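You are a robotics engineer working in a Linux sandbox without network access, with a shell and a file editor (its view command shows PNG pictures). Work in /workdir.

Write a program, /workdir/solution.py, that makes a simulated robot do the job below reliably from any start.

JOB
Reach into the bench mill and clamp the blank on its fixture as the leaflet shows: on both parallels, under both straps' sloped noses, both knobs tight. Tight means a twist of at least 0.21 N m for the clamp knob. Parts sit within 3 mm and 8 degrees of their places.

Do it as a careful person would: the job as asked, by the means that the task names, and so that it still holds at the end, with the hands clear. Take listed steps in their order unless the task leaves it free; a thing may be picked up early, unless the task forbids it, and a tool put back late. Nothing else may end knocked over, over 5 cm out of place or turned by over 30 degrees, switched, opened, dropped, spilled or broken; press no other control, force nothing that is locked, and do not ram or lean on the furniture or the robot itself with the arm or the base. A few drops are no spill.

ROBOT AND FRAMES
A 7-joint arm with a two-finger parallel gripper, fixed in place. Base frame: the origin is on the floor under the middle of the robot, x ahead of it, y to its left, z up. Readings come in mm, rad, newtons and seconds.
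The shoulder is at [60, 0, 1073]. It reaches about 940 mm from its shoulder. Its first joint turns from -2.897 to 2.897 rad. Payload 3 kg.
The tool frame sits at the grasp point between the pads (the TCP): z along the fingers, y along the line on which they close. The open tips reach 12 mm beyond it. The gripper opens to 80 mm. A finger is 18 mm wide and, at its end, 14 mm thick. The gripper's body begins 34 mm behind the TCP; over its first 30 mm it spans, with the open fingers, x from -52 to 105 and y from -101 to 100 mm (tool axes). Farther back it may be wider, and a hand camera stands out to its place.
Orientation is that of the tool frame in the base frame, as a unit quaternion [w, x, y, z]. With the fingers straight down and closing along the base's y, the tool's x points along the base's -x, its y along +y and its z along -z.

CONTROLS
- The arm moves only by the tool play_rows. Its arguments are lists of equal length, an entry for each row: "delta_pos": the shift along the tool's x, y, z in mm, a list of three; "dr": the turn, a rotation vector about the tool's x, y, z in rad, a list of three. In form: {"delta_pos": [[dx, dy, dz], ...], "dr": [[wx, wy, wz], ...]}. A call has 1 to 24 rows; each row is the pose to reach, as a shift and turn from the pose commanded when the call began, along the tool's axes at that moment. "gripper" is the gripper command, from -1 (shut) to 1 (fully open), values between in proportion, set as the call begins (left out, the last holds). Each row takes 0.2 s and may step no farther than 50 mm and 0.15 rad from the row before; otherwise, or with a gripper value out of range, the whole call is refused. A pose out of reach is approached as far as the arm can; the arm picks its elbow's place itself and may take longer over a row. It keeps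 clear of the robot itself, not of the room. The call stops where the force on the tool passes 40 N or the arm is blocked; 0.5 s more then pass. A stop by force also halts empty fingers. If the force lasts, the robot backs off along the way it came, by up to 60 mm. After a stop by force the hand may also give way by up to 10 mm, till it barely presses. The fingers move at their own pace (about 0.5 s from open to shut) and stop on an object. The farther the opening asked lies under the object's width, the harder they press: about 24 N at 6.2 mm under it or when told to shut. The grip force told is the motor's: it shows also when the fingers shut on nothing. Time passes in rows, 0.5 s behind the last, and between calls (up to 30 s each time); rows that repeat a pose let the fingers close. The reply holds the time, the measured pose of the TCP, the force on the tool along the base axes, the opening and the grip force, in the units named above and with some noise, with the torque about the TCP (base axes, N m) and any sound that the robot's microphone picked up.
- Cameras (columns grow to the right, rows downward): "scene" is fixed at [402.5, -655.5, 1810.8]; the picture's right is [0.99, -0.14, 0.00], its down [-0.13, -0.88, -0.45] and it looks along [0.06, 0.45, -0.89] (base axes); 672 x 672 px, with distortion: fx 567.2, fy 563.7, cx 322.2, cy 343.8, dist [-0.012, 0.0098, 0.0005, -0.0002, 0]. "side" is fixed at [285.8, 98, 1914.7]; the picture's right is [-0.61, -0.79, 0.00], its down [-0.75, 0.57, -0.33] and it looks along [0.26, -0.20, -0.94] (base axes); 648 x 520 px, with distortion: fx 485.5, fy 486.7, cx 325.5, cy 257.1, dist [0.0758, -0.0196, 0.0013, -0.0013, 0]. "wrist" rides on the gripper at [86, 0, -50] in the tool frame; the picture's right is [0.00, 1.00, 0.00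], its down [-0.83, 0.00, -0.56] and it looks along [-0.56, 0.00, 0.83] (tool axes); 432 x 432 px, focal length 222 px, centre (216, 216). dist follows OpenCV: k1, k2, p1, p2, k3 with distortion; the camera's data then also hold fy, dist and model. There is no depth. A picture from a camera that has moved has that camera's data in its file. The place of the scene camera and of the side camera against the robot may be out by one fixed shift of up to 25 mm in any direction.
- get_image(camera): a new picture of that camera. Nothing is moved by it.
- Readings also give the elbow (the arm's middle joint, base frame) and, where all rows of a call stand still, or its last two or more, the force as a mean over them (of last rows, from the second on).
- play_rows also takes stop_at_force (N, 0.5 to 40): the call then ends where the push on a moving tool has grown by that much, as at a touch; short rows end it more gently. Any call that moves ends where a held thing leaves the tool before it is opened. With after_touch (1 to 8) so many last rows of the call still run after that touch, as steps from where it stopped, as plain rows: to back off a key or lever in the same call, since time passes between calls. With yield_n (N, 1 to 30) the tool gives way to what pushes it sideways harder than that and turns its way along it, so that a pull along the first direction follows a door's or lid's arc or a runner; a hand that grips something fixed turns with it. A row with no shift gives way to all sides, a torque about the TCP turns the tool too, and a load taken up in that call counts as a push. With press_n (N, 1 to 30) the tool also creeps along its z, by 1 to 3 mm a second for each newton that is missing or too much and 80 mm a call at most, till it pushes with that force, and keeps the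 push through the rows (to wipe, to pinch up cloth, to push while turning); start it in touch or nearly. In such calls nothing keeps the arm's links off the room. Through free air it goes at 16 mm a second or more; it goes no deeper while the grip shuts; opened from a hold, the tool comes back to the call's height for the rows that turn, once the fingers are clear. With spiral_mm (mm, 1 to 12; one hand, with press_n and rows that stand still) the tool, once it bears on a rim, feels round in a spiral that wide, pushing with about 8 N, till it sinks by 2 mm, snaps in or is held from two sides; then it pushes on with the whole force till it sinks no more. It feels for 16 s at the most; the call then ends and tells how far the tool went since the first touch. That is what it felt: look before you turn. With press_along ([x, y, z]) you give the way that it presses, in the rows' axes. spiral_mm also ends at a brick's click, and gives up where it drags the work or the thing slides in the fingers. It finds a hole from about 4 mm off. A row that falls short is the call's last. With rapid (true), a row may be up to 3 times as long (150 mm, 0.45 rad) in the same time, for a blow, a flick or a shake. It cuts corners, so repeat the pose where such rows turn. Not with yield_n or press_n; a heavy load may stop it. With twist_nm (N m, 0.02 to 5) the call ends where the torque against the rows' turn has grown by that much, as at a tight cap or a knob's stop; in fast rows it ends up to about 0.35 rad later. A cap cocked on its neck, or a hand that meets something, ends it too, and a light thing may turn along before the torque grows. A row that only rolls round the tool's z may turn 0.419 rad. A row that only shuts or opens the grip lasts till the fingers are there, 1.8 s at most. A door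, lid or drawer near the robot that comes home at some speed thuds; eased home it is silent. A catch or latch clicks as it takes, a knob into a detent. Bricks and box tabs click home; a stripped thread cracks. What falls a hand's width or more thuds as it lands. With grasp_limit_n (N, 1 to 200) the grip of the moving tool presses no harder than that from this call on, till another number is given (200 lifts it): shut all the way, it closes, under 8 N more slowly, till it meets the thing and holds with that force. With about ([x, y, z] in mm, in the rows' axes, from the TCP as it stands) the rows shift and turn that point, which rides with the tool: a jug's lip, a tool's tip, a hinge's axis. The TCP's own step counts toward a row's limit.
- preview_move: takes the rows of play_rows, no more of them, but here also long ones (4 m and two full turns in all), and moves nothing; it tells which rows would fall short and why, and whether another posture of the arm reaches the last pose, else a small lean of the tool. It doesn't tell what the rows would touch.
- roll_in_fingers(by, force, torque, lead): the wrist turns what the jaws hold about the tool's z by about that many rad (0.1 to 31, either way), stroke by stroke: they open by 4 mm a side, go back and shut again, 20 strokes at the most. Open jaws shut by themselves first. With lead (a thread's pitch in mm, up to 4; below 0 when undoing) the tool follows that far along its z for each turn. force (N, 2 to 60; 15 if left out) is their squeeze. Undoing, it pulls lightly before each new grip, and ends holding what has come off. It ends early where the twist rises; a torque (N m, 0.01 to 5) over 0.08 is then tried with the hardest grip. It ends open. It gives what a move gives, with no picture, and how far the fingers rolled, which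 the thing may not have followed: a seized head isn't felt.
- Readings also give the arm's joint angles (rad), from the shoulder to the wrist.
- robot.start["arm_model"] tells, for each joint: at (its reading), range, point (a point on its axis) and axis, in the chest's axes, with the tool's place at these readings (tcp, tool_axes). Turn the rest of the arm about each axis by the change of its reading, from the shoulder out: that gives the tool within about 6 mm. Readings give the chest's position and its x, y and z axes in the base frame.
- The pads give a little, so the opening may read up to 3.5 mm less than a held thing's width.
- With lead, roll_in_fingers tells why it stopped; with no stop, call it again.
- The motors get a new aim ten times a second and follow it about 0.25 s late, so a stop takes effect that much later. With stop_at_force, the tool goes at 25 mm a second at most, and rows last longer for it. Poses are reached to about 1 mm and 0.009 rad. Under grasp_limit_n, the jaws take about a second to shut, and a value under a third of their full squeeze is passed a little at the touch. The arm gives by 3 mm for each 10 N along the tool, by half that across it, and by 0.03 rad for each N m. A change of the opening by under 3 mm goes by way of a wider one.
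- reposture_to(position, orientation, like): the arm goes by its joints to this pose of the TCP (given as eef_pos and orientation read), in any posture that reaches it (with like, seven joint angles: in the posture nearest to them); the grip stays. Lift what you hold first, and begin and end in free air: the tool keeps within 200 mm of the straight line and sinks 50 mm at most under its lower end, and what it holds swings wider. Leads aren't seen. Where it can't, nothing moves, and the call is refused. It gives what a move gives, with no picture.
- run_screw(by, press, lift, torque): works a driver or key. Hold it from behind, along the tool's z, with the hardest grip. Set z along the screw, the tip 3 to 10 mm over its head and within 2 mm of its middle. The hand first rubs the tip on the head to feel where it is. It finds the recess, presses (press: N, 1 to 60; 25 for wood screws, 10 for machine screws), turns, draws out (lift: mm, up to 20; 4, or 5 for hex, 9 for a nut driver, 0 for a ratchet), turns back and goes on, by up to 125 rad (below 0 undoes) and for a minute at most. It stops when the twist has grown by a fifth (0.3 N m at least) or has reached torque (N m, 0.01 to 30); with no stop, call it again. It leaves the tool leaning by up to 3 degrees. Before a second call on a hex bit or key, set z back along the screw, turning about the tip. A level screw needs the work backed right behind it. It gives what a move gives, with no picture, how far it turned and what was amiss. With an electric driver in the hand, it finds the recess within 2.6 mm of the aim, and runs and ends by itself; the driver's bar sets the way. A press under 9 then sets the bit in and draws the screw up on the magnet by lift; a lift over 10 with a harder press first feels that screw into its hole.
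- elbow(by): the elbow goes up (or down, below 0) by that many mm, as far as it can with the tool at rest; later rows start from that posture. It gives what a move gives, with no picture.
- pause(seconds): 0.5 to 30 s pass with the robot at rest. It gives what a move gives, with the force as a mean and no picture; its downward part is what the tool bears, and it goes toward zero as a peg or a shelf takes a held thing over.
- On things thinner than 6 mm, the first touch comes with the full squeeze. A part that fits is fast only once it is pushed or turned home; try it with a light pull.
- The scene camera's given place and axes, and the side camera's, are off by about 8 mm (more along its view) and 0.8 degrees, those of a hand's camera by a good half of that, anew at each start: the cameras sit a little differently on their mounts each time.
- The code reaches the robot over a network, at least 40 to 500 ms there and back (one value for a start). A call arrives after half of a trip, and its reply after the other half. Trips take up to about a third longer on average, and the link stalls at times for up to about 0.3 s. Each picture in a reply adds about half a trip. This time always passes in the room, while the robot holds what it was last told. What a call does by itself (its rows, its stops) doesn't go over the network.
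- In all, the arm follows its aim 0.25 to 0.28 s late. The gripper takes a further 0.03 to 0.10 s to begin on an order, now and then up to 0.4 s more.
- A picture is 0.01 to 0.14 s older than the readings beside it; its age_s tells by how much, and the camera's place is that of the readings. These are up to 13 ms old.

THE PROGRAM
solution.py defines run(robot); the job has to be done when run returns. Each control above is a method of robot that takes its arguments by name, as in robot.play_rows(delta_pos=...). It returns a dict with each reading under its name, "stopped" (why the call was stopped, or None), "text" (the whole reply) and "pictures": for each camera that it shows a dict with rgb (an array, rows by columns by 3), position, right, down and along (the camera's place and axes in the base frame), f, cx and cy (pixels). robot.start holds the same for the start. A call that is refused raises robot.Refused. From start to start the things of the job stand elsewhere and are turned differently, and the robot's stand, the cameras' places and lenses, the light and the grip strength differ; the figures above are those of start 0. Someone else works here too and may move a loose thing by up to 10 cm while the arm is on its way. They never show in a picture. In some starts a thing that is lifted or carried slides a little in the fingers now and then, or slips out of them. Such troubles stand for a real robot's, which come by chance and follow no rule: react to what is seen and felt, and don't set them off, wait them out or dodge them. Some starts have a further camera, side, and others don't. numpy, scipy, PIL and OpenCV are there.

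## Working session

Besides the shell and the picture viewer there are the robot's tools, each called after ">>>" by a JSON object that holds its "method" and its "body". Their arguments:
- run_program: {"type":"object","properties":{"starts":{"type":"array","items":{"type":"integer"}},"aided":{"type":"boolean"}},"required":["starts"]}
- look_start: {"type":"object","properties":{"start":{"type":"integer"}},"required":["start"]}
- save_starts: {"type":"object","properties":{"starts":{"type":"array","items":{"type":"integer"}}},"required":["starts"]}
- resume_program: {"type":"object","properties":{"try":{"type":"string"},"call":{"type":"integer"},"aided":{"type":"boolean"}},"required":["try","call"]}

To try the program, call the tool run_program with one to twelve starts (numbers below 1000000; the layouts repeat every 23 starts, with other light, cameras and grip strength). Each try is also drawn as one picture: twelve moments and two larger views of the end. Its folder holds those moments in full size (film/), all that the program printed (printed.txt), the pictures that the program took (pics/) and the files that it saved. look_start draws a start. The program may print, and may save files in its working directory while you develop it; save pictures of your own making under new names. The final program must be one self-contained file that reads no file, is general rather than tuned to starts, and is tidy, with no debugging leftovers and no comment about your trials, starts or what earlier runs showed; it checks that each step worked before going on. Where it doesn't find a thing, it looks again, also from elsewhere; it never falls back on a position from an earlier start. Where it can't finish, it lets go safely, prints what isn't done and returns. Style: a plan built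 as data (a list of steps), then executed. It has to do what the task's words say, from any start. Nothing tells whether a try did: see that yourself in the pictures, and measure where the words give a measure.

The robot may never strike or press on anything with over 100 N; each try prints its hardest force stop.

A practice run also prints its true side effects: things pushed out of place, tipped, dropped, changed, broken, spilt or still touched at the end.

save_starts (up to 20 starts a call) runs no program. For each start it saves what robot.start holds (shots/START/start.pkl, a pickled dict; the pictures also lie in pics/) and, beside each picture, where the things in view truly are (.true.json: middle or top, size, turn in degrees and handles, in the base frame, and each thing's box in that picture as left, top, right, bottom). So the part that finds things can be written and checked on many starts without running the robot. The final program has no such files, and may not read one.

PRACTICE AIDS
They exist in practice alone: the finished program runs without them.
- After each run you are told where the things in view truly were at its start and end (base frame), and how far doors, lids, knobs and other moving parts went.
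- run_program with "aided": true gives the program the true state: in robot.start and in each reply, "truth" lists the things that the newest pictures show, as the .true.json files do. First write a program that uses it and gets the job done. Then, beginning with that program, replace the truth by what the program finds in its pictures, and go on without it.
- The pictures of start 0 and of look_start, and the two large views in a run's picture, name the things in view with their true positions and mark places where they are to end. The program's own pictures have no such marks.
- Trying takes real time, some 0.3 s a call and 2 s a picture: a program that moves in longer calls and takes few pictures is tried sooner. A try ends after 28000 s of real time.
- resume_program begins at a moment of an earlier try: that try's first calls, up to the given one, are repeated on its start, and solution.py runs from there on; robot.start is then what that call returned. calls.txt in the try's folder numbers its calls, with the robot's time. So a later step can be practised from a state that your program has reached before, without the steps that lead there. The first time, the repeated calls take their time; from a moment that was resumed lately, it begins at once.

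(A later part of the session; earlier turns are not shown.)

```bash
cd /workdir && wc -l src/*.py && grep -n -E '.{121,}' src/*.py; ls runs | tail -5; ls /tmp/*.py /tmp/*.pkl | tail -30
```

```text
   153 src/a_head.py
   132 src/b_camera.py
   168 src/c_mill.py
   280 src/d_parts.py
   104 src/d_stray.py
   209 src/e_arm.py
   356 src/f_plan.py
   151 src/g_cell.py
   196 src/h_sight.py
   279 src/i_job.py
  2028 total
037_start1010
037_start1011
038_start1000
038_start1006
039_start1006
/tmp/found0.pkl
/tmp/found1.pkl
/tmp/found10.pkl
/tmp/found11.pkl
/tmp/found12.pkl
/tmp/found13.pkl
/tmp/found2.pkl
/tmp/found3.pkl
/tmp/found4.pkl
/tmp/found5.pkl
/tmp/found6.pkl
/tmp/found7.pkl
/tmp/found8.pkl
/tmp/found9.pkl
/tmp/held_013_start13.pkl
/tmp/held_013_start18.pkl
/tmp/held_013_start19.pkl
/tmp/held_013_start2.pkl
/tmp/held_013_start21.pkl
/tmp/held_013_start3.pkl
/tmp/held_014_start25.pkl
/tmp/held_014_start26.pkl
/tmp/held_014_start41.pkl
/tmp/k1.py
/tmp/k2.py
/tmp/l.py
/tmp/sol_before_wrap.py
/tmp/sol_keep.py
/tmp/t.py
/tmp/v.py
```

```bash
cd /workdir && cat src/h_sight.py
```

```text
# ----------------------------------------------------------------------------------------------- keeping track of parts

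ON_BENCH = box((-230, 320), (-700, 700), (BENCH - 10, 0))
SURVEY_OF_BENCH = [[hand_pose((x, side * y, z), side * heading, pitch) for x, y, z, heading, pitch in views]
                   for views in ([(-100, 260, 200, 0, 0), (-130, 250, 160, 0.3, 0.1), (-170, 250, 130, 0.4, 0.2)],
                                 [(-100, 400, 110, 0, 0), (-100, 340, 110, 0.4, 0.1), (-130, 290, 110, 0.7, 0.2)],
                                 [(-170, 130, 110, QUARTER, -0.2), (-170, 60, 110, 0.8, -0.2)],
                                 [(20, 340, 60, 0, 0.2), (-40, 330, 60, 0.2, 0.3), (-120, 300, 60, 0.3, 0.4)])
                   for side in (1, -1)]
SURVEY_OF_TRAY = [[hand_pose((x, side * y, z), side * heading, pitch) for x, y, z, heading, pitch in views]
                  for views in ([(-120, 110, 150, 0.3, 0), (-120, 70, 150, 0.3, 0), (-130, 50, 180, 0, 0)],
                                [(40, 60, 130, 0.5, 0.3), (20, 40, 150, 0.4, 0.3), (0, 20, 170, 0.2, 0.3)])
                  for side in (1, -1)]
INSIDE_MILL = (-140, -194, -48), (220, 195, 90)
ABOVE_BENCH = (-220, -600, BENCH + 3), (260, 600, BENCH + 55)
CLEARLY_SEEN, SOMETHING_THERE = 0.52, 0.3
EDGE_STAGES = [(5, False), (3, False), *FINE_STAGES]


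def lies_in(part, seat):
    """Whether the ends of a part's axes are where the seat has them."""
    ends = np.diag(part.kind.half)[[2] if part.kind is KNOB else [0, 2]]
    ends = np.vstack([ends, -ends])
    return np.linalg.norm(apply(part.twin_nearest(seat), ends) - apply(seat, ends), axis=1).max() < 3.4


class Sight(Cell):
    """Knows where the parts are."""

    def taken(self, kind, place):
        return any(part.kind is kind and apart(part.frame, place)[0] < 8 for part in self.seated)

    def free_seats(self, kind):
        return [seat for seat in SEATS[kind] if not self.taken(kind, seat)]

    def lying(self, kind):
        return [part for part in self.loose if part.kind is kind]

    def missing(self, kind):
        return len(self.free_seats(kind)) > len(self.lying(kind))

    def in_view(self, picture, part):
        """The share of a part that the picture would show."""
        points = apply(part.frame, part.kind.points)
        seen = picture.holds(picture.project(apply(self.mill, points)))
        seen &= ~picture.behind_fingers(apply(self.mill, points))
        return np.mean(seen & ~hidden(apply(inverse(self.mill), picture.eye()), points, MILL_BODY + [self.leaflet]))

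    def observe(self, picture):
        """Bring the list of parts on the bench up to date with a picture."""
        found = find_parts(picture, self.mill, MILL_BODY + [BACK_OF_BENCH, self.leaflet], ON_BENCH)
        found = [part for part in found if self.in_view(picture, part) > 0.6
                 and not any(old.pinned and part.near(old) for old in self.loose)]
        for old in self.loose:
            if not old.pinned and self.in_view(picture, old) > 0.6:
                start = self.mill @ old.frame
                frame, share = fit_part([picture], old.kind, start, pose(start[:3, 3]), ON_A_LEVEL, EDGE_STAGES)
                if share > max([0.5] + [part.share + 0.15 for part in found if part.near(old)]):
                    found = [part for part in found if not part.near(old)]
                    found.append(Part(old.kind, inverse(self.mill) @ frame, share))
        kept = [old for old in self.loose if old.pinned or self.in_view(picture, old) < 0.95]
        for part in sorted(found, key=lambda part: part.share):
            part.range = np.linalg.norm(apply(self.mill, part.centre) - picture.eye())
            part.range /= self.in_view(picture, part) ** 2
            better = [old for old in self.loose if part.near(old) and old.range < 0.6 * part.range
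                      and np.linalg.norm(old.centre - part.centre) < 5]
            kept = (better or [part])[:1] + [old for old in kept if not part.near(old)]
        kept.sort(key=lambda part: not part.pinned)
        self.loose = [part for kind in KINDS
                      for part in [part for part in kept if part.kind is kind][:len(self.free_seats(kind))]]

    def look_from(self, views):
        """A picture from the first of these views that the arm can get to."""
        for goal in self.reachable(self.mill @ views)[:6]:
            if self.route(goal):
                with contextlib.suppress(Trouble):
                    self.travel(goal)
                return self.arm.look()
        return None

    def close_look(self, part, taken):
        """A near picture of a part, from a side that the pictures taken show least."""
        heading, pitch, back, aside = lattice(np.arange(12) * np.pi / 6, (-0.6, -0.3, 0, 0.3), (70, 100, 140, 260),
                                              (0, 50, -50)).T
        tools = hand_pose(part.centre, heading, pitch) @ pose(np.c_[0 * back, aside, -back])
        eyes = (tools @ CAMERA_IN_TOOL)[:, :3, 3]
        sights = unit(eyes - part.centre)
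        costs = 0.003 * back + 0.001 * abs(aside) + 0.08 * abs(heading_of(tools) - heading_of(self.hand))
        earlier = [unit(apply(inverse(self.mill), picture.eye()) - part.centre) for picture in taken]
        costs += np.max([0 * back, *(sights @ sight for sight in earlier)], 0).clip(0.4)
        corners = part.centre + 0.7 * (apply(part.frame, part.kind.points[::8]) - part.centre)
        costs += 2 * np.any([behind(eyes, corners, planes) for planes in self.furniture + self.others(part)], 0).mean(1)
        return self.look_from(tools[np.argsort(costs)])

    def survey(self):
        """Picture the empty mill; find the leaflet's stand, and the parts in front of the mill and on both sides."""
        self.first_views += filter(None, map(self.look_from, SURVEY_OF_TRAY))
        self.observe(self.first_views[0])
        for views in SURVEY_OF_BENCH[1::-1]:
            picture = self.look_from(views)
            if picture is not None and views is SURVEY_OF_BENCH[0]:
                self.leaflet = find_leaflet(picture, self.mill, self.leaflet)
            if picture is not None:
                self.observe(picture)

    def close_looks(self, part, pictures, count):
        """These near pictures of a part that is not in the lists, with more added up to the count."""
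        self.loose.append(part)
        for _ in range(count - len(pictures)):
            pictures = pictures + list(filter(None, [self.close_look(part, pictures)]))
        self.loose.remove(part)
        return pictures

    def inspect(self, part, near, far=(), may_be_seated=True):
        """Look at a part from near, from two sides. Note it as seated, as lying where it is seen, or not at all."""
        near = self.close_looks(part, near, 2)
        if not near:
            return
        part = pin_down([*near, *far], self.mill, part)
        seats = [seat for seat in self.free_seats(part.kind) if may_be_seated and lies_in(part, seat)]
        if part.share > CLEARLY_SEEN and not self.taken(part.kind, part.frame):
            (self.seated if seats else self.loose).append(part)

    def locate(self, kind, clues, region, solids):
        """Find a part that lies any way at all from clues: pictures, each with its evidence of such a part."""
        for picture, evidence in clues:
            for part in self.loose + self.seated:
                if part.kind.colour == kind.colour or kind.colour == "steel":
                    corners = apply(self.mill @ part.frame, 1.15 * part.kind.corners)
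                    outline = filled(picture.project(corners), evidence.shape)
                    evidence[(cv2.dilate(outline, np.ones((9, 9))) > 0) & (evidence > 0)] = 0
        part, pictures = find_fallen(clues, self.mill, kind, region, solids)
        if part is not None and distance(part.centre, [box(*zip(*region))]) < 15:
            self.inspect(part, [], pictures[:2], kind is not KNOB)

    def search_mill(self, kind):
        """Take the first pictures of the mill again, and look for a part where they have changed."""
        clues = []
        for before in self.first_views:
            picture = self.look_from((inverse(self.mill) @ before.tool)[None])
            if picture is not None:
                evidence = picture.likeness[kind.colour]
                if kind.colour == "steel":
                    evidence = changes(picture, before, self.mill[2, 3] - 20)
                clues.append((picture, 2 * evidence - 1))
        self.locate(kind, clues, INSIDE_MILL, MILL_BODY[:2] + MILL_BODY[4:6] + FIXTURE_BODY[:2])

    def locate_on_bench(self, kind, pictures, region):
        solids = MILL_BODY + [BACK_OF_BENCH, self.leaflet]
        clues = [(picture, colour_evidence(picture, self.mill, kind.colour, solids, ON_BENCH)) for picture in pictures]
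        self.locate(kind, clues, region, solids + [BENCH_TOP])

    def search_bench(self, kind):
        """Look at the bench from one place after another, the nearest first."""
        pictures = []
        places = sorted(SURVEY_OF_BENCH, key=lambda views: apart(views[0], self.hand)[0])
        for picture in filter(None, map(self.look_from, places)):
            self.observe(picture)
            if not self.missing(kind):
                return
            pictures.append(picture)
        self.locate_on_bench(kind, pictures, ABOVE_BENCH)

    def search(self, kind):
        """Look for the missing parts of a kind, first where the hand is."""
        x, y, _ = self.hand[:3, 3]
        self.arm.grip(80)
        for place in (self.search_mill, self.search_bench)[::1 if x > -160 and abs(y) < 215 else -1]:
            if self.missing(kind):
                place(kind)

    def look_again(self, part):
        """See what has become of a part that may have moved."""
        if part.pinned or part.in_mill:
            self.loose.remove(part)
        if not part.in_mill:
            self.observe(self.arm.look())

    def find_again(self, part):
        """The part as a new picture shows it, in the turn nearest to the known one; None if it lies otherwise."""
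        if part.pinned:
            return part
        picture = self.arm.look()
        self.observe(picture)
        for again in self.lying(part.kind):
            frame = again.twin_nearest(part.frame)
            gap, angle = apart(frame, part.frame)
            if gap < 12 and angle < 0.25:
                again.frame = frame
                return again
        support = edge_support(picture, part.kind, (self.mill @ part.frame)[None], 4)[0]
        if self.missing(part.kind) and support > SOMETHING_THERE:
            self.locate_on_bench(part.kind, self.close_looks(part, [picture], 3), (part.centre - 40, part.centre + 40))
        return None
```

```bash
cd /workdir && cat src/d_stray.py && cat src/i_job.py
```

```text
# ---------------------------------------------------------------------------------------- parts that lie any way at all

def changes(picture, before, level):
    """For each pixel from 0 to 1 whether it differs from an earlier picture taken from the same place."""
    pixels = lattice((60, 370), (60, 260)).astype(np.float32)
    warp = cv2.getPerspectiveTransform(before.project(picture.on_level(pixels, level)).astype(np.float32), pixels)
    now, then = (np.log(cv2.GaussianBlur(rgb, (0, 0), 0.8) + 20) for rgb in
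                 (picture.rgb, cv2.warpPerspective(before.rgb, warp, picture.size, borderMode=cv2.BORDER_REPLICATE)))
    then += np.median((now - then)[::4, ::4], axis=(0, 1))
    beyond = np.maximum(now - cv2.dilate(then, np.ones((3, 3))), cv2.erode(then, np.ones((3, 3))) - now)
    return np.clip((beyond.max(2) - 0.03) / 0.1, 0, 1)


def agreement(clues, mill, spots, solids):
    """How far the pictures agree (-1 to 1) that a thing fills each spot. A clue is a picture and its evidence."""
    total, count = np.zeros((2, len(spots)))
    for picture, evidence in clues:
        pixels = picture.project(apply(mill, spots))
        seen = np.flatnonzero(picture.holds(pixels))
        seen = seen[~hidden(apply(inverse(mill), picture.eye()), spots[seen], solids)]
        seen = seen[~picture.behind_fingers(apply(mill, spots[seen]))]
        value = sample(evidence, pixels[seen])
        total[seen] += value
        count[seen] += abs(value)
    return np.where(distance(spots, solids) > -1, total / (count + 1), -1)


def evolve(frames, score, spreads, count, random):
    """Improve poses by jolting the best of them at random, by one spread (mm) after the other."""
    for spread in spreads:
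        best = frames[np.argsort(-score(frames))[:count // 12]]
        jolts = random.normal(size=(2, count, 3)) * random.uniform(0, spread, (2, count, 1))
        jolted = best[random.integers(len(best), size=count)] @ pose(jolts[0], jolts[1] / (10, 25, 25))
        frames = np.concatenate([best, jolted])
    return frames[np.argsort(-score(frames))]


def sharpen(pictures, kind, frames, widest, count, gates):
    """The pose near these at which the part's edges fit the pictures best. Gates say which pixels count."""
    random = np.random.default_rng(0)
    for spread in range(widest, 0, -1):
        def score(poses):
            return sum(edge_support(picture, kind, poses, max(0.8, spread / 2), gate)
                       for picture, gate in zip(pictures, gates))

        frames = evolve(frames, score, [spread], count, random)
    return fit_part(pictures, kind, frames[0], frames[0], ANY_WAY, FINE_STAGES)[0]


LOOK_ALIKES = {PARALLEL: [(PARALLEL_ABOVE_POCKET, pose())], BLANK: [], KNOB: [(KNOB, pose(11 * Z, np.pi * X))],
               STRAP: [(STRAP, about(axis, np.pi)) for axis in (X, Y, Z)]}


def pin_down(pictures, mill, part):
    """The part as near pictures show it: in about its known pose, or turned over with much the same outline."""
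    kind, results = part.kind, []
    start = mill @ part.frame @ about(X, np.pi * (kind.colour == "steel" and part.frame[2, 2] < 0))
    for (shape, flip), widest in itertools.product([(kind, pose()), *LOOK_ALIKES[kind]], (2, 5)):
        frame = sharpen(pictures, shape, (start @ flip)[None], widest, 300, [1] * len(pictures))
        support = np.mean([edge_support(picture, shape, frame[None]) for picture in pictures])
        masks = [stencil(picture, kind, frame) for picture in pictures]
        fill = np.mean([((2 * picture.likeness[kind.colour] - 1) * mask).sum() / max(abs(mask).sum(), 1)
                        for picture, mask in zip(pictures, masks)])
        score = support + fill * (kind is KNOB) - 0.04 * turn_of(flip).any()
        results.append((score, Part(kind, inverse(mill) @ frame, support, pinned=True)))
    return max(results, key=lambda result: result[0])[1]


def find_fallen(clues, mill, kind, region, solids):
    """The part in any pose within a region (its two far corners), and the pictures that show it best."""
    axes = [np.arange(low, high, 7.0) for low, high in zip(*region)]
    spots = lattice(*axes)
    filling = agreement(clues, mill, spots, solids).clip(0) ** 2
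    filling = gaussian_filter(filling.reshape([len(axis) for axis in axes]), 1.3, mode="constant").ravel()
    if filling.max() < 0.02:
        return None, []
    corner = spots[filling.argmax()] - 75
    spots = corner + 3 * lattice(*[range(51)] * 3)
    filling = agreement(clues, mill, spots, solids)
    inner = lattice(*(np.linspace(-half, half, int(half / 5) + 2) * (1 - 2 / half) for half in kind.half))
    inner = inner[distance(inner, kind.solids[:1]) < 0]
    shell = kind.points[::2] + 6 * unit(kind.points[::2] / kind.half ** 2)

    def filling_at(frames, points):
        cells = ((apply_each(frames, points) - corner) / 3 + 0.5).astype(int).clip(0, 50)
        return filling.reshape(51, 51, 51)[tuple(cells.T)]

    def score(frames):
        return filling_at(frames, inner).mean(0) - 0.4 * filling_at(frames, shell).clip(0).mean(0)

    def worth(clue):
        points = apply(frames[0], inner)
        nearness = np.linalg.norm(apply(mill, points[0]) - clue[0].eye()) ** -0.5
        return agreement([clue], mill, points, solids).mean() * nearness

    random = np.random.default_rng(0)
    weights = filling.clip(0) ** 3
    frames = pose(random.choice(spots, 20000, p=weights / weights.sum()), Rotation.random(20000, random).as_rotvec())
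    frames = evolve(frames, score, (6, 4), 9000, random)[:1500]
    pictures, evidences = zip(*sorted(clues, key=worth, reverse=True)[:5])
    gates = [cv2.dilate((evidence >= 0).astype(np.float32), np.ones((5, 5))) for evidence in evidences]
    return Part(kind, inverse(mill) @ sharpen(pictures, kind, mill @ frames, 5, 1200, gates)), pictures


# --------------------------------------------------------------------------------------------------- handling the parts

ENGAGEMENT = {PARALLEL: (40, 7), BLANK: (25, 10), STRAP: (32, 20), KNOB: (18, 6)}
SEATED = 2.5
WELL_IN = -80.0
MOVES_PER_SEAT = 25
DRAG_FORCE = 8.0
THREAD_PITCH = 1.25
TIGHT_TWIST, SNUG_TWIST, FIRM_TWIST = 0.24, 0.3, 0.38
STROKE_FROM, STROKE_TO, MOST_STROKES = -2.2, 0.8, 20


class Job(Sight):
    """Takes the parts from the bench to their seats."""

    def __init__(self, robot):
        super().__init__(robot)
        self.held, self.tried, self.taken_places = np.eye(4), [], []

    def go(self, tool, pace=25.0):
        if not self.arm.line(self.mill @ tool, pace):
            raise Trouble(f"the arm was stopped ({self.arm.reply['stopped']})")

    def next_move(self, kind):
        """The best move that the arm can get to and that has not come to nothing twice."""
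        for move in self.moves(self.lying(kind), self.free_seats(kind), self.loose + self.seated + self.taken_places):
            repeats = sum(np.all(np.less(apart(move.tool, tool), (4, 0.1))) for tool in self.tried)
            if repeats < 2 and self.route(self.mill @ move.away(move.tool), opening=move.grasp.openings):
                self.tried.append(move.tool)
                return move
        return None

    def approach(self, move):
        """Hover over the part and look at it. Tells whether the move still fits."""
        self.arm.grip(move.grasp.openings)
        self.travel(self.mill @ move.away(move.tool))
        part = self.find_again(move.part)
        if part is None:
            return False
        if move.way == "drag":
            move.goal = shifted(part.frame, move.goal[:3, 3] - move.part.centre)
        move.part = part
        costs = self.tightness(move.tool[None], move.grasp.openings, self.others(part), move.away, move.slack + 1)
        return np.isfinite(costs[0])

    def hold(self, kind, held):
        """Note the held part's pose in the tool's frame."""
        self.held, self.load = held, apply(held, kind.points)

    def take(self, move):
        """Close the fingers on the part. Tells whether they hold it."""
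        arm, part, grasp = self.arm, move.part, move.grasp
        self.go(move.away(move.tool, 35))
        if arm.feel(self.mill @ move.tool, 4):
            self.go(raised(self.hand, 1))
        if apart(self.hand, move.tool)[0] < 4.5:
            held = inverse(self.hand) @ part.frame
            held[1, 3] = inverse(grasp.holds)[1, 3]
            arm.grip(0)
            if abs(arm.opening - grasp.widths + 1) < 3.5:
                self.loose.remove(part)
                self.hold(part.kind, held)
                arm.held_width = arm.opening
                return True
            arm.grip(grasp.openings)
        self.tried.append(move.tool)
        self.go(move.away(move.tool))
        self.look_again(part)
        return False

    def clear_way(self, tool):
        way = self.arm.tool @ shares_of(inverse(self.hand) @ tool, np.linspace(0.2, 1, 5))
        return len(self.reachable(way, 5)) == len(way)

    def lift(self, move):
        """Lift the held part clear, and in from the bench's edge where there is room for that."""
        self.go(move.away(self.hand, 30), 12)
        above = move.away(self.hand, HOVER - 30)
        shifts = max(WELL_IN - above[0, 3], 0) * np.array([X, X + 0.5 * np.sign(above[1, 3]) * Y, 0.6 * X])
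        self.go(next(filter(self.clear_way, pose(shifts) @ above), above), 12)

    def bring(self, kind, goal, height):
        """Carry the held part to a height above its goal, and see there how it sits in the fingers."""
        self.travel(self.mill @ raised(goal @ inverse(self.held), height))
        self.hold(kind, fit_held(self.arm.look(), kind, self.held))

    def height_over(self, goal):
        return (self.hand @ self.held - goal)[2, 3]

    def lower(self, goal, approach, engagement, beyond):
        """Lower the held part toward its goal, up to a touch."""
        arm, tool = self.arm, goal @ inverse(self.held)
        self.go(raised(tool, approach), 15)
        if not arm.feel(self.mill @ raised(tool, engagement + 5), 5):
            arm.feel(self.mill @ raised(tool, -beyond), 1.5)

    def let_go(self, opening):
        self.load = np.empty((0, 3))
        self.arm.grip(min(opening, 80))

    def put_down(self, move, goal):
        part = Part(move.part.kind, goal)
        self.bring(part.kind, goal, 45)
        self.lower(goal, 18, 0, 16)
        if goal is move.goal and self.height_over(goal) > 9:
            self.taken_places.append(part)
            self.go(raised(self.hand, 30), 12)
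            raise Trouble("something lies where it was to go")
        self.let_go(move.grasp.openings)
        self.loose.append(part)
        self.go(way_out(part)(self.hand))
        self.look_again(part)

    def carry(self, move):
        if self.take(move):
            self.lift(move)
            self.put_down(move, move.goal)

    def drag(self, move):
        arm, part, tool = self.arm, move.part, move.tool
        self.go(move.away(tool, 30))
        above, within = (self.mill @ raised(tool, height) for height in (6, part.centre[2] - part.top))
        if arm.feel(above, 3) or arm.feel(within, 1.5, 2):
            arm.press([arm.aim] * 4, DRAG_FORCE)
            shift = self.mill[:3, :3] @ (move.goal[:3, 3] - part.centre)
            count = int(np.linalg.norm(shift) / 6) + 2
            start = self.hand
            for rows in np.array_split(np.arange(count), count // 12 + 1):
                path = [shifted(arm.aim, shift * step / count) for step in np.r_[0, 0, rows - rows[0] + 1, len(rows)]]
                if arm.press(path, DRAG_FORCE)["stopped"] or (start - self.hand)[2, 3] > 13:
                    break
            part.frame, part.range = shifted(part.frame, (self.hand - start)[:3, 3] * (1, 1, 0)), np.inf
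        self.go(raised(self.hand, 8))
        self.go(move.away(self.hand, HOVER - 8))
        self.look_again(part)

    def insert(self, kind, seat):
        """Lower the held part into its seat, feeling for the way in."""
        approach, engagement = ENGAGEMENT[kind]
        for _ in range(3):
            self.bring(kind, seat, approach + 8)
            self.lower(seat, approach, engagement, 4)
            if kind is not KNOB and self.height_over(seat) > SEATED:
                self.arm.press([self.arm.aim] * 3, 10, spiral_mm=3)
            if self.height_over(seat) < (engagement + 5 if kind is KNOB else SEATED):
                return
            self.go(raised(self.hand, approach + 8 - self.height_over(seat)), 12)
        raise Trouble(f"the {kind.name} does not go in")

    def wound_back(self, tool):
        """The tool's pose, rolled to where the last joint has room for a stroke."""
        return tool @ about(Z, STROKE_FROM - self.chain.solve(self.mill @ tool)[0][0, 6])

    def start_thread(self, seat):
        """Set the held knob on its stud and turn it without letting go, until it withstands a light pull."""
        arm, stud = self.arm, self.mill @ seat
        for _ in range(4):
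            self.insert(KNOB, seat)
            turns = about(Z, np.linspace(0, max(arm.joints[6] - STROKE_TO, -3.2), 24))
            arm.press(stud @ turns @ inverse(stud) @ arm.aim, 4)
            if arm.feel(raised(arm.aim, 20), 1.5, 9):
                return
        raise Trouble("the thread does not catch")

    def run_down(self, seat):
        """Run the knob down its stud, stroke by stroke, until its twist rises."""
        arm, rolled = self.arm, 0.0
        start = self.wound_back(shifted(self.hand, (seat - self.hand)[:3, 3] * (1, 1, 0)))
        self.let_go(arm.opening + 16)
        for _ in range(MOST_STROKES):
            arm.roll(STROKE_FROM - arm.joints[6])
            self.go(raised(start, -THREAD_PITCH * rolled / (2 * np.pi)))
            stroke = STROKE_TO - arm.joints[6]
            reply = arm.note(arm.robot.roll_in_fingers(by=stroke, force=20, torque=SNUG_TWIST, lead=THREAD_PITCH))
            arm.aim, rolled = arm.tool, rolled + stroke
            if reply["stopped"]:
                return

    def pull_up(self):
        """Turn the knob on in small steps with the hardest grip. Gives the greatest twist that it bore."""
        arm, twists, borne = self.arm, [], 0.0
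        arm.grip(0)
        while borne < FIRM_TWIST and len(twists) < 28 and arm.opening > 25 and not arm.reply["stopped"]:
            twists.append(arm.rows(arm.aim @ about(Z, [0.03, 0.06]))["ft_torque"][2])
            borne = max(borne, sum(twists[-4:]) / 4)
        return borne

    def fasten(self, move):
        """Screw the held knob down on its stud. Tells whether it is tight."""
        if not on_stud(move.part, move.goal):
            self.lift(move)
            wound_back = self.wound_back(move.goal @ inverse(self.held)) @ self.held
            self.start_thread(Part(KNOB, move.goal).twin_nearest(wound_back))
        self.run_down(move.goal)
        twist = self.pull_up()
        print(f"a knob bears a twist of {twist:.2f} N m")
        self.let_go(move.grasp.openings)
        return twist > TIGHT_TWIST

    def seat(self, move):
        """Take the part to its seat, and look whether it is there."""
        part, fast = Part(move.part.kind, move.goal), True
        if not self.take(move):
            return
        if part.kind is KNOB:
            fast = self.fasten(move)
        else:
            self.lift(move)
            self.insert(part.kind, part.frame)
            self.let_go(move.grasp.widths + 2 * LETTING_GO)
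        self.go(raised(self.hand))
        self.inspect(part, [self.arm.look()], may_be_seated=fast)

    def attempt(self, move):
        """Make a move; where it is stopped with the part in the fingers, put that back."""
        try:
            if self.approach(move):
                getattr(self, move.way)(move)
        except Trouble as trouble:
            print(f"a move with a {move.part.kind.name} was given up: {trouble}")
            if len(self.load):
                self.put_down(move, move.part.frame)

    def install(self, kind):
        """Put the parts of a kind in their seats."""
        second_looks = 2
        for _ in range(MOVES_PER_SEAT * len(SEATS[kind])):
            if self.missing(kind):
                self.search(kind)
            if not self.free_seats(kind):
                return
            move = self.next_move(kind)
            if move is None and not second_looks:
                raise Trouble(f"a {kind.name} cannot be {'reached' if self.lying(kind) else 'found'}")
            if move is None:
                self.loose, second_looks = [part for part in self.loose if part.kind is not kind], second_looks - 1
                continue
            try:
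                self.attempt(move)
            except Lost:
                print(f"a {kind.name} slipped out of the fingers")
                self.let_go(move.grasp.openings)
                self.arm.line(self.mill @ raised(self.hand, np.clip(20 - self.hand[2, 3], 0, 20)))
                self.observe(self.arm.look())
        if self.free_seats(kind):
            raise Trouble(f"a {kind.name} could not be seated")

    def withdraw(self):
        """Set down what the fingers may still hold, and take the hand away from the fixture."""
        arm = self.arm
        if len(self.load):
            arm.held_width = 0.0
            arm.feel(shifted(arm.aim, (BENCH - self.hand[2, 3]) * Z), 5)
            self.let_go(arm.opening + 2 * LETTING_GO)
            arm.line(raised(arm.aim, 50))
        if self.first_views:
            self.travel(self.first_views[0].tool)


PLAN = [("the fixture found", Job.find_fixture),
        ("the parts looked for", Job.survey),
        ("both parallels in their pockets", Job.install, PARALLEL),
        ("the blank on the parallels", Job.install, BLANK),
        ("both straps on their studs, noses on the blank", Job.install, STRAP),
        ("both knobs tight", Job.install, KNOB),
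        ("the hand clear", Job.withdraw)]


def run(robot):
    job = Job(robot)
    for index, (name, action, *arguments) in enumerate(PLAN):
        try:
            action(job, *arguments)
        except (Trouble, robot.Refused) as trouble:
            with contextlib.suppress(Trouble, robot.Refused):
                job.withdraw()
            print(f"stopped: {trouble}; not done: {'; '.join(step[0] for step in PLAN[index:-1])}")
            return
        print(f"done: {name}")
```

```bash
cd /workdir && cat src/a_head.py && cat src/g_cell.py
```

```text
"""Clamp a blank on the fixture of a bench mill: two parallels, the blank, two straps, two knobs.

Lengths are in mm, angles in rad, poses are 4 x 4 matrices. The mill's frame has its origin in the
middle of the fixture plate's top, x into the mill, y to the left and z up.
"""
import contextlib
import heapq
import itertools
from dataclasses import dataclass, replace
from typing import Callable

import cv2
import numpy as np
from scipy.ndimage import gaussian_filter, map_coordinates
from scipy.spatial import ConvexHull
from scipy.spatial.transform import Rotation

X, Y, Z = np.eye(3)
QUARTER = np.pi / 2

BENCH_HEIGHT = 740.0
BENCH = -100.0
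STUD_Y, STUD_TOP = 62.0, 60.0
POCKET_X = 17.0


class Trouble(Exception):
    """A step did not work out."""


class Lost(Exception):
    """The held part has left the fingers."""


# ---------------------------------------------------------------------------------------------------------------- poses

def pose(position=(0, 0, 0), turn=(0, 0, 0)):
    """The pose at a position, turned by a rotation vector; also for many at once."""
    position, turn = np.broadcast_arrays(np.asarray(position, float), np.asarray(turn, float))
    result = np.tile(np.eye(4), position.shape[:-1] + (1, 1))
    result[..., :3, :3] = Rotation.from_rotvec(turn.copy()).as_matrix()
    result[..., :3, 3] = position
    return result


def about(axis, angle):
    return pose(turn=np.multiply.outer(angle, axis))


def inverse(frame):
    return np.linalg.inv(frame)


def apply(frame, points):
    return np.asarray(points) @ frame[:3, :3].T + frame[:3, 3]


def apply_each(frames, points):
    return points @ frames[:, :3, :3].transpose(0, 2, 1) + frames[:, None, :3, 3]


def lowest(frames, points):
    """The height of the lowest of the points that ride with a frame, for each of its poses."""
    return (frames[..., 2, :3] @ points.T).min(-1) + frames[..., 2, 3]


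def turn_of(frame):
    return Rotation.from_matrix(frame[:3, :3]).as_rotvec()


def shifted(frame, shift):
    return pose(shift) @ frame


def apart(first, second):
    """The distance and the angle between two poses."""
    step = inverse(first) @ second
    return np.linalg.norm(step[:3, 3]), np.linalg.norm(turn_of(step))


def shares_of(step, shares):
    """Poses that lie these shares of the way along a step."""
    return pose(np.outer(shares, step[:3, 3]), np.outer(shares, turn_of(step)))


def hand_pose(position, heading, pitch=0.0, roll=0.0):
    """Fingers down with the camera facing along heading; a pitch above 0 swings the tips that way."""
    return pose(position) @ about(Z, heading) @ about(Y, np.pi - pitch) @ about(X, roll)


def lattice(*axes):
    return np.stack(np.meshgrid(*axes, indexing="ij"), -1).reshape(-1, len(axes)).astype(float)


def unit(vectors):
    return vectors / np.maximum(np.linalg.norm(vectors, axis=-1, keepdims=True), 1e-9)


def direction(angle):
    return np.stack([np.cos(angle), np.sin(angle), np.zeros_like(angle)], -1)


def box_points(xs, ys, zs, spacing):
    """Points on the surface of a box."""
    points = lattice(*(np.linspace(*span, int(np.ceil(abs(span[1] - span[0]) / spacing)) + 1) for span in (xs, ys, zs)))
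    return points[((points == points.min(0)) | (points == points.max(0))).any(1)]


def extruded(outline, ys):
    return np.array([(x, y, z) for x, z in outline for y in ys], float)


def turned(outline, count=24):
    """The corners of a round body with this outline of radii and heights."""
    angles = np.arange(count) * 2 * np.pi / count
    return np.array([radius * direction(angle) + height * Z for radius, height in outline for angle in angles])


def solid(points, bevels=()):
    """A convex solid as its planes. Planes with the normals in `bevels` make distances from its edges truer."""
    planes = np.unique(ConvexHull(points).equations.round(6), axis=0)
    return np.vstack([planes, *([*normal, -(points @ normal).max()] for normal in bevels)])


def box(xs, ys, zs):
    return solid(lattice(xs, ys, zs))


def both_sides(points, bevels=()):
    return [solid(points, bevels) * (1, side, 1, 1) for side in (1, -1)]


def distance(points, solids):
    """A lower bound of each point's distance from the nearest solid; below 0 inside."""
    flat = np.reshape(points, (-1, 3))
    found = [np.min([(planes[:, :3] @ some.T + planes[:, 3:]).max(0) for planes in solids], 0)
             for some in np.array_split(flat, len(flat) // 8000 + 1)]
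    return np.concatenate(found).reshape(np.shape(points)[:-1])


def behind(eyes, points, planes):
    """For each eye and point, whether the solid is in the way."""
    near = planes[:, :3] @ points.T + planes[:, 3:]
    far = (eyes @ planes[:, :3].T + planes[:, 3])[:, :, None]
    crossing = near / (near - far + 1e-9)
    enters = np.where(near > 0, np.where(far > 0, 2, crossing), 0).max(1)
    return enters < np.where((near <= 0) & (far > 0), crossing, 1).min(1)


def hidden(eye, points, solids):
    return np.any([behind(eye[None], points, planes)[0] for planes in solids], 0)


# ----------------------------------------------------------------------------------------------- getting about the mill

TRAVEL_MARGIN = 15.0
LOOSE_PARTS = box((-260, 600), (-1000, 1000), (BENCH - 30, BENCH + 12))
SURVEY_OF_FIXTURE = [((-110, 0, 270), 0, 0, 0), ((-10, 0, 150), 0, 0, 0), ((25, 0, 105), 0, -0.33, 0),
                     ((-20, -70, 135), 0.5, -0.15, 0), ((-20, 70, 135), -0.5, -0.15, 0),
                     ((-40, 50, 120), QUARTER, -0.1, 0), ((0, 10, 90), QUARTER, -0.2, 0)]


class Cell(Planner):
    """The arm at the mill: knows where the mill is and finds ways around it."""

    def __init__(self, robot):
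        self.arm = Arm(robot)
        super().__init__(self.arm.chain, np.eye(4))
        self.loose, self.seated, self.first_views = [], [], []
        self.load = np.empty((0, 3))

    def others(self, part=None):
        return [other.solid() for other in self.loose + self.seated if other is not part]

    def hand_at(self, position, heading, pitch=0.0, roll=0.0):
        return self.mill @ hand_pose(position, heading, pitch, roll)

    @property
    def hand(self):
        """The tool's pose in the mill's frame."""
        return inverse(self.mill) @ self.arm.tool

    def clearance(self, postures, solids, opening=None):
        """The least gap between the solids and the arm with its load, for each posture."""
        chain = self.arm.chain
        points = np.vstack([hand_points(self.arm.opening if opening is None else opening), self.load])
        return np.minimum(arm_gaps(chain, self.mill, postures, solids),
                          gaps(inverse(self.mill) @ chain.forward(postures)[0], points, solids, 60))

    def waypoints(self, ends, postures):
        """Poses above both ends of a trip, and in front of the mill beside and between them."""
        rolls = np.clip(postures[:, 6], *(self.chain.limits[6] + (0.3, -0.3)))
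        found, spots = [], set()
        for end, height in itertools.product(inverse(self.mill) @ ends, (60, 90, 120, 160, 210)):
            x, y, z = end[:3, 3].round()
            found += [self.mill @ raised(end, height - z)] if height > z + 5 else []
            spots |= {(x, y, height), *itertools.product((-105, -150), (y, np.clip(y, -130, 130)), [height])}
        spots = apply(self.mill, sorted(spots))
        for roll in rolls[:1 + (np.ptp(rolls) > 0.2)]:
            found.extend(hand_pose(spots, self.chain.bearing(spots) - roll))
        return found

    def passable(self, first, second, margins, solids, opening):
        """Whether the arm keeps the margins (at the start, on the way, at the end) between two postures."""
        postures = np.linspace(first, second, int(abs(first - second).max() / 0.06) + 8)
        needed = np.interp(np.linspace(0, 1, len(postures)), (0, 0.3, 0.7, 1), np.repeat(margins, (1, 2, 1))) - 3
        if (self.clearance(postures, solids, opening) < needed).any():
            return False
        postures = self.chain.track(first, self.chain.forward(postures)[0])
        return (arm_gaps(self.chain, self.mill, postures, solids) > needed - 3).all()

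    def route(self, goal, margin=TRAVEL_MARGIN, opening=None, least=7.0):
        """The postures on the shortest chain of joint moves to goal that keeps the margin, or at least `least`."""
        ends = np.array([self.arm.tool, goal])
        postures, room = self.chain.solve(ends)
        if room[1] < -JOINT_ROOM:
            return None
        postures[0] = self.arm.joints
        solids = self.furniture + self.others() + [LOOSE_PARTS]
        between, room = self.chain.solve(self.waypoints(ends, postures))
        between = between[(room > JOINT_ROOM) & (self.clearance(between, solids, opening) >= margin)]
        postures = np.vstack([postures, between])
        margins = np.minimum(self.clearance(postures[:2], solids, opening), margin).tolist() + [margin] * len(between)
        places = (inverse(self.mill) @ self.chain.forward(postures)[0])[:, :3, 3]
        lengths = np.linalg.norm(places[:, None] - places, axis=2) + 20 * abs(postures[:, None, 6] - postures[:, 6])
        outward, upward = (-105 - places[2:, 0]).clip(0), (places[2:, 2] - 90).clip(0)
        tolls = np.r_[0, 0, 25 + 2 * outward + 0.8 * upward * bool(len(self.load))]
        queue, done = [(0.0, 0.0, [0])], set()
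        while queue:
            _, cost, path = heapq.heappop(queue)
            before, last = ([0] + path)[-2:]
            needed = margins[before], margin, margins[last]
            if last in done or (last and not self.passable(postures[before], postures[last], needed, solids, opening)):
                continue
            if last == 1:
                return list(postures[path])
            done.add(last)
            for index in set(range(len(postures))) - done:
                total = cost + tolls[index] + lengths[last, index]
                heapq.heappush(queue, (total + lengths[index, 1], total, path + [index]))
        return self.route(goal, margin / 2, opening, least) if margin / 2 > least else None

    def mind_elbow(self, posture):
        """Take the planned posture where the arm has strayed from it and has the room to change."""
        room = self.clearance(np.linspace(self.arm.joints, posture, 12), self.furniture + self.others() + [LOOSE_PARTS])
        if abs(self.arm.joints - posture).max() > 0.12 and room.min() > min(room[0], room[-1], 12) - 2:
            self.arm.settle(posture)

    def travel(self, goal, margin=TRAVEL_MARGIN):
        postures = self.route(goal, margin, least=1.5)
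        if postures is None:
            raise Trouble("no free way for the arm")
        for first, second in zip(postures, postures[1:]):
            if not self.arm.swing(first, second, 30 if len(self.load) else 40):
                raise Trouble(f"the arm was stopped on its way ({self.arm.reply['stopped']})")
            self.mind_elbow(second)

    def reachable(self, goals, margin=TRAVEL_MARGIN):
        """Those of the poses that the arm can take with the margin all round."""
        postures, room = self.arm.chain.solve(goals)
        clear = self.clearance(postures, self.furniture + self.others() + [LOOSE_PARTS]) >= margin
        return list(itertools.compress(goals, clear & (room > JOINT_ROOM)))

    def spot_mill(self, pictures):
        """The mill's rough place from these pictures, else from new ones with the arm swung aside."""
        arm, first = self.arm, self.arm.joints
        for swing in (None, 0.6, -0.6, 0):
            if swing is not None:
                posture = np.array([first[0] + first[2] + swing, -0.6, 0, 2.3, 0, 1.4, 0])
                arm.swing(arm.joints, posture)
                pictures = {camera: arm.look(camera) for camera in pictures}
            for some in (list(pictures.values()), *([one] for one in pictures.values())):
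                place = rough_mill_place(some)
                if place is not None:
                    yield place

    def measure_fixture(self, place):
        """Look at the fixture from several sides; fit its place and the hand camera's mount to that."""
        self.mill, self.arm.mount[:] = mill_pose(place), 0
        pictures, shares = [], []
        for view in SURVEY_OF_FIXTURE:
            for goal in self.reachable([self.hand_at(*view)], 15):
                self.travel(goal, TRAVEL_MARGIN if pictures else 60)
                picture = self.arm.look()
                guess = search_fixture(picture, place, *((14, 0.015) if pictures else (60, 0.09)))
                mount = self.arm.mount.copy()
                better, shares = fit_fixture(pictures + [picture], [place] * len(pictures) + [guess], self.arm.mount)
                if min(shares) > 0.55:
                    pictures, place, self.mill = pictures + [picture], better, mill_pose(better)
                else:
                    self.arm.mount[:] = mount
            if not pictures:
                return False
        self.first_views = pictures
        print(f"fixture at {place[:3].round(1)}, turned {np.degrees(place[3]):.1f} degrees, from {len(pictures)} views")
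        return len(pictures) >= 4

    def find_fixture(self):
        start = self.arm.robot.start["pictures"]
        pictures = {camera: self.arm.as_picture(camera, data) for camera, data in start.items()}
        if not any(self.measure_fixture(place) for place in self.spot_mill(pictures)):
            raise Trouble("the fixture was not found")
```

```bash
cd /workdir && ls -lt /tmp/*.py | head -5; cat $(ls -t /tmp/*.py | head -1); cat tools/db.py | head -80
```

```text
-rw-r--r-- 1 agent agent   1131 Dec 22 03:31 /tmp/t.py
-rw-r--r-- 1 agent agent    689 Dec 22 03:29 /tmp/e.py
-rw-r--r-- 1 agent agent 104323 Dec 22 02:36 /tmp/final_candidate1.py
-rw-r--r-- 1 agent agent   1272 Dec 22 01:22 /tmp/k1.py
-rw-r--r-- 1 agent agent 106604 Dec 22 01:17 /tmp/sol_keep.py
from db import *
import time
mount=np.zeros(6); ps=saved_pics('037_start1000',mount)
pl=np.array([650.5,-297.1,840.5,np.radians(-45.1)]); pl,sh=fit_fixture(ps[1:8],[search_fixture(p,pl,14,.015) for p in ps[1:8]],mount)
M=mill_pose(pl); P=np.array([708,-474,820.])
solids=MILL_BODY[:2] + MILL_BODY[4:6] + FIXTURE_BODY[:2]
seated=Part(PARALLEL,SEATS[PARALLEL][0]); ims=[]; cases=[]
for s in (77,106,119):
    clues=[(p,2*changes(p,b,M[2,3]-20)-1) for p,b in zip(ps[s:s+11],ps[1:12])]
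    for p,e in clues:
        o=filled(p.project(apply(M@seated.frame,1.15*PARALLEL.corners)),e.shape); e[(cv2.dilate(o,np.ones((9,9)))>0)&(e>0)]=0
    part,pics=find_fallen(clues,M,PARALLEL,INSIDE_MILL,solids)
    pp=[*ps[s+11:s+13],*pics[:2]]; cases.append((pp,part.frame))
    for widest,count in ((5,300),(8,300),(8,1000),(12,1000)):
        t=time.time(); f=sharpen(pp,PARALLEL,(M@part.frame)[None],widest,count,[1]*4)
        print(s,widest,count,(inverse(M)@f)[:3,3].round(),(inverse(M)@f)[:3,0].round(2),np.round([edge_support(p,PARALLEL,f[None])[0] for p in pp],2),round(time.time()-t,1))
pickle.dump((cases,M),open('/tmp/cases.pkl','wb'))
import sys, glob, json, pickle, re, numpy as np
sys.path.insert(0,'/workdir/tools')
import sol
from sol import *
def rundir(s): return sorted(glob.glob(f'/workdir/runs/00[678]_start{s}'))[0]
def mill_of(s):
    t=open(rundir(s)+'/printed.txt').read()
    m=re.search(r'MILL (\[.*?\]) (\S+) (\[.*?\])',t)
    return pose(eval(m[1]),float(m[2])*Z), np.array(eval(m[3]))
EXTRA={2:[('clamp strap',[483,91,747],178)],15:[('clamp knob',[547,268,752],161)],17:[('clamp knob',[896,302,752],-122)],19:[('clamp knob',[643,418,752],20)]}
def truth(s):
    out={}
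    for f in glob.glob(f'/workdir/shots/{s}/pics/*.true.json'):
        for t in json.load(open(f))['things']: out[(t['name'],tuple(t['centre']))]=(t['name'],t['centre'],t['yaw'])
    return sorted(list(out.values())+EXTRA.get(s,[]))
def pictures(path,mount):
    """wrist pictures of a logged run"""
    log=pickle.load(open(path+'/log.pkl','rb')); out=[]; last=None
    for i,(name,kw,r) in enumerate(log):
        if not isinstance(r,dict): continue
        if 'eef_pos' in r: last=r
        if name=='get_image' and kw['camera']=='wrist':
            p=Picture(r['pictures']['wrist'],np.array(last['eef_pos']),mount,last['width'],white_balance(log[0][2]['pictures']['wrist'])); p.call=i; out.append(p)
    return out
def tri(obs,M):
    A=np.zeros((3,3));b=np.zeros(3)
    for p,px in obs:
        C=inverse(M)@p.camera(); d=C[:3,:3]@np.r_[(np.array(px)-p.centre)/p.focal,1]; d/=np.linalg.norm(d); N=np.eye(3)-np.outer(d,d); A+=N; b+=N@C[:3,3]
    return np.linalg.solve(A,b)
def run_mill(path):
    m=re.search(r'MILL (\[.*?\]) (\S+) (\[.*?\])',open(path+'/printed.txt').read())
    return pose(eval(m[1]),float(m[2])*Z), np.array(eval(m[3]))
def big(p,k=2): return cv2.resize(np.ascontiguousarray(p.rgb[...,::-1]).astype(np.uint8),None,fx=k,fy=k,interpolation=cv2.INTER_CUBIC)
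def wire(im,p,pts,k=2,col=(0,255,255),closed=False):
    pts=np.asarray(pts,float)
    if closed: pts=np.vstack([pts,pts[:1]])
    for a,b in zip(pts[:-1],pts[1:]):
        L=np.linspace(a,b,30); C=p.camera(); L=L[(L-C[:3,3])@C[:3,2]>10]
        if len(L)>1: cv2.polylines(im,[np.round(((p.project(L)+0.5)*k-0.5)*16).astype(np.int32)],False,col,1,cv2.LINE_AA,4)
np.set_printoptions(suppress=True,linewidth=200,precision=2)
class Dummy:
    class Refused(Exception): pass
    def __init__(self,start): self.start=start
def load(run): return pickle.load(open(f'/workdir/runs/{run}/log.pkl','rb'))
def restore(run,call=None,log=None):
    """the job as it stood just before this call"""
    import os
    log=log or load(run); call=len(log) if call is None else call
    j=Job(Dummy(log[0][2])); f=f'/workdir/runs/{run}/states.pkl'
    if os.path.exists(f):
        st=pickle.load(open(f,'rb'))[call]; P=lambda ps:[Part(KINDS[k],*r) for k,*r in ps]
        j.mill,j.leaflet,j.load,j.loose,j.seated=st['mill'],st['leaflet'],st['load'],P(st['loose']),P(st['seated']); j.arm.mount[:]=st['mount']
    else:
        m=re.search(r'fixture at \[(.*?)\], turned (\S+)',open(f'/workdir/runs/{run}/out.txt').read()); j.mill=pose([float(v) for v in m[1].split()],np.radians(float(m[2]))*Z)
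        j.leaflet=pickle.load(open('/workdir/tools/leaflets.pkl','rb'))[int(run.split('start')[1])%23]
        j.log=log; ps=[pic_at(j,i) for i,l in enumerate(log) if l[0]=='get_image'][:7]; pl=np.r_[j.mill[:3,3],turn_of(j.mill)[2]]; fit_fixture(ps,[search_fixture(p,pl,14,.015) for p in ps],j.arm.mount)
    j.arm.note([r for _,_,r in log[:call] if isinstance(r,dict) and 'eef_pos' in r][-1]); j.log=log
    return j
def pic_at(j,i):
    last=[r for _,_,r in j.log[:i] if isinstance(r,dict) and 'eef_pos' in r][-1]
    return Picture(j.log[i][2]['pictures']['wrist'],np.array(last['eef_pos']),j.arm.mount,last['width'],j.arm.gains)
def things(j,i,name=''):
    T=j.log[i][2]['truth']; T=T['things'] if isinstance(T,dict) else T
    return [(t['name'],apply(inverse(j.mill),t['centre']).round(1).tolist(),round(t['yaw']-np.degrees(turn_of(j.mill)[2])),t.get('tilt')) for t in T if name in t['name']]
def hp(T):
    h=np.arctan2(-T[0,1],T[1,1]); return f'{T[:3,3].round()} h{np.degrees(h):.0f} p{np.arcsin(T[:3,2]@direction(h)):.2f} r{np.arcsin(T[2,1]):.2f}'
def quat_pose(p,q): w,*v=q; return pose(p,Rotation.from_quat([*v,w]).as_rotvec())
def draw_part(im,p,kind,frame,k=2,col=(0,255,255),dots=True):
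    e=kind.seen_edges(frame,p.eye(),False); pts=apply(frame,e[:,:3]); px=p.project(pts)[~p.behind_fingers(pts)]
    for x,y in (px+0.5)*k-0.5: cv2.circle(im,(int(round(x)),int(round(y))),1,col,-1)
def describe(frame):
    return f"{frame[:3, 3].round(1)} {np.degrees(turn_of(frame)).round(1)}"
def saved_pics(run,mount):
    from PIL import Image
    out=[]; gains=None
    for f in sorted(glob.glob(f'/workdir/runs/{run}/pics/*_wrist.png')):
        d=json.load(open(f[:-3]+'json')); d['rgb']=np.array(Image.open(f))
        if gains is None: gains=white_balance(d)
        p=Picture(d); tool=p.given@inverse(CAMERA_IN_TOOL); p=Picture(d,tool[:3,3],mount,80.0,gains); p.name=f[-13:-10]; out.append(p)
    return out
```

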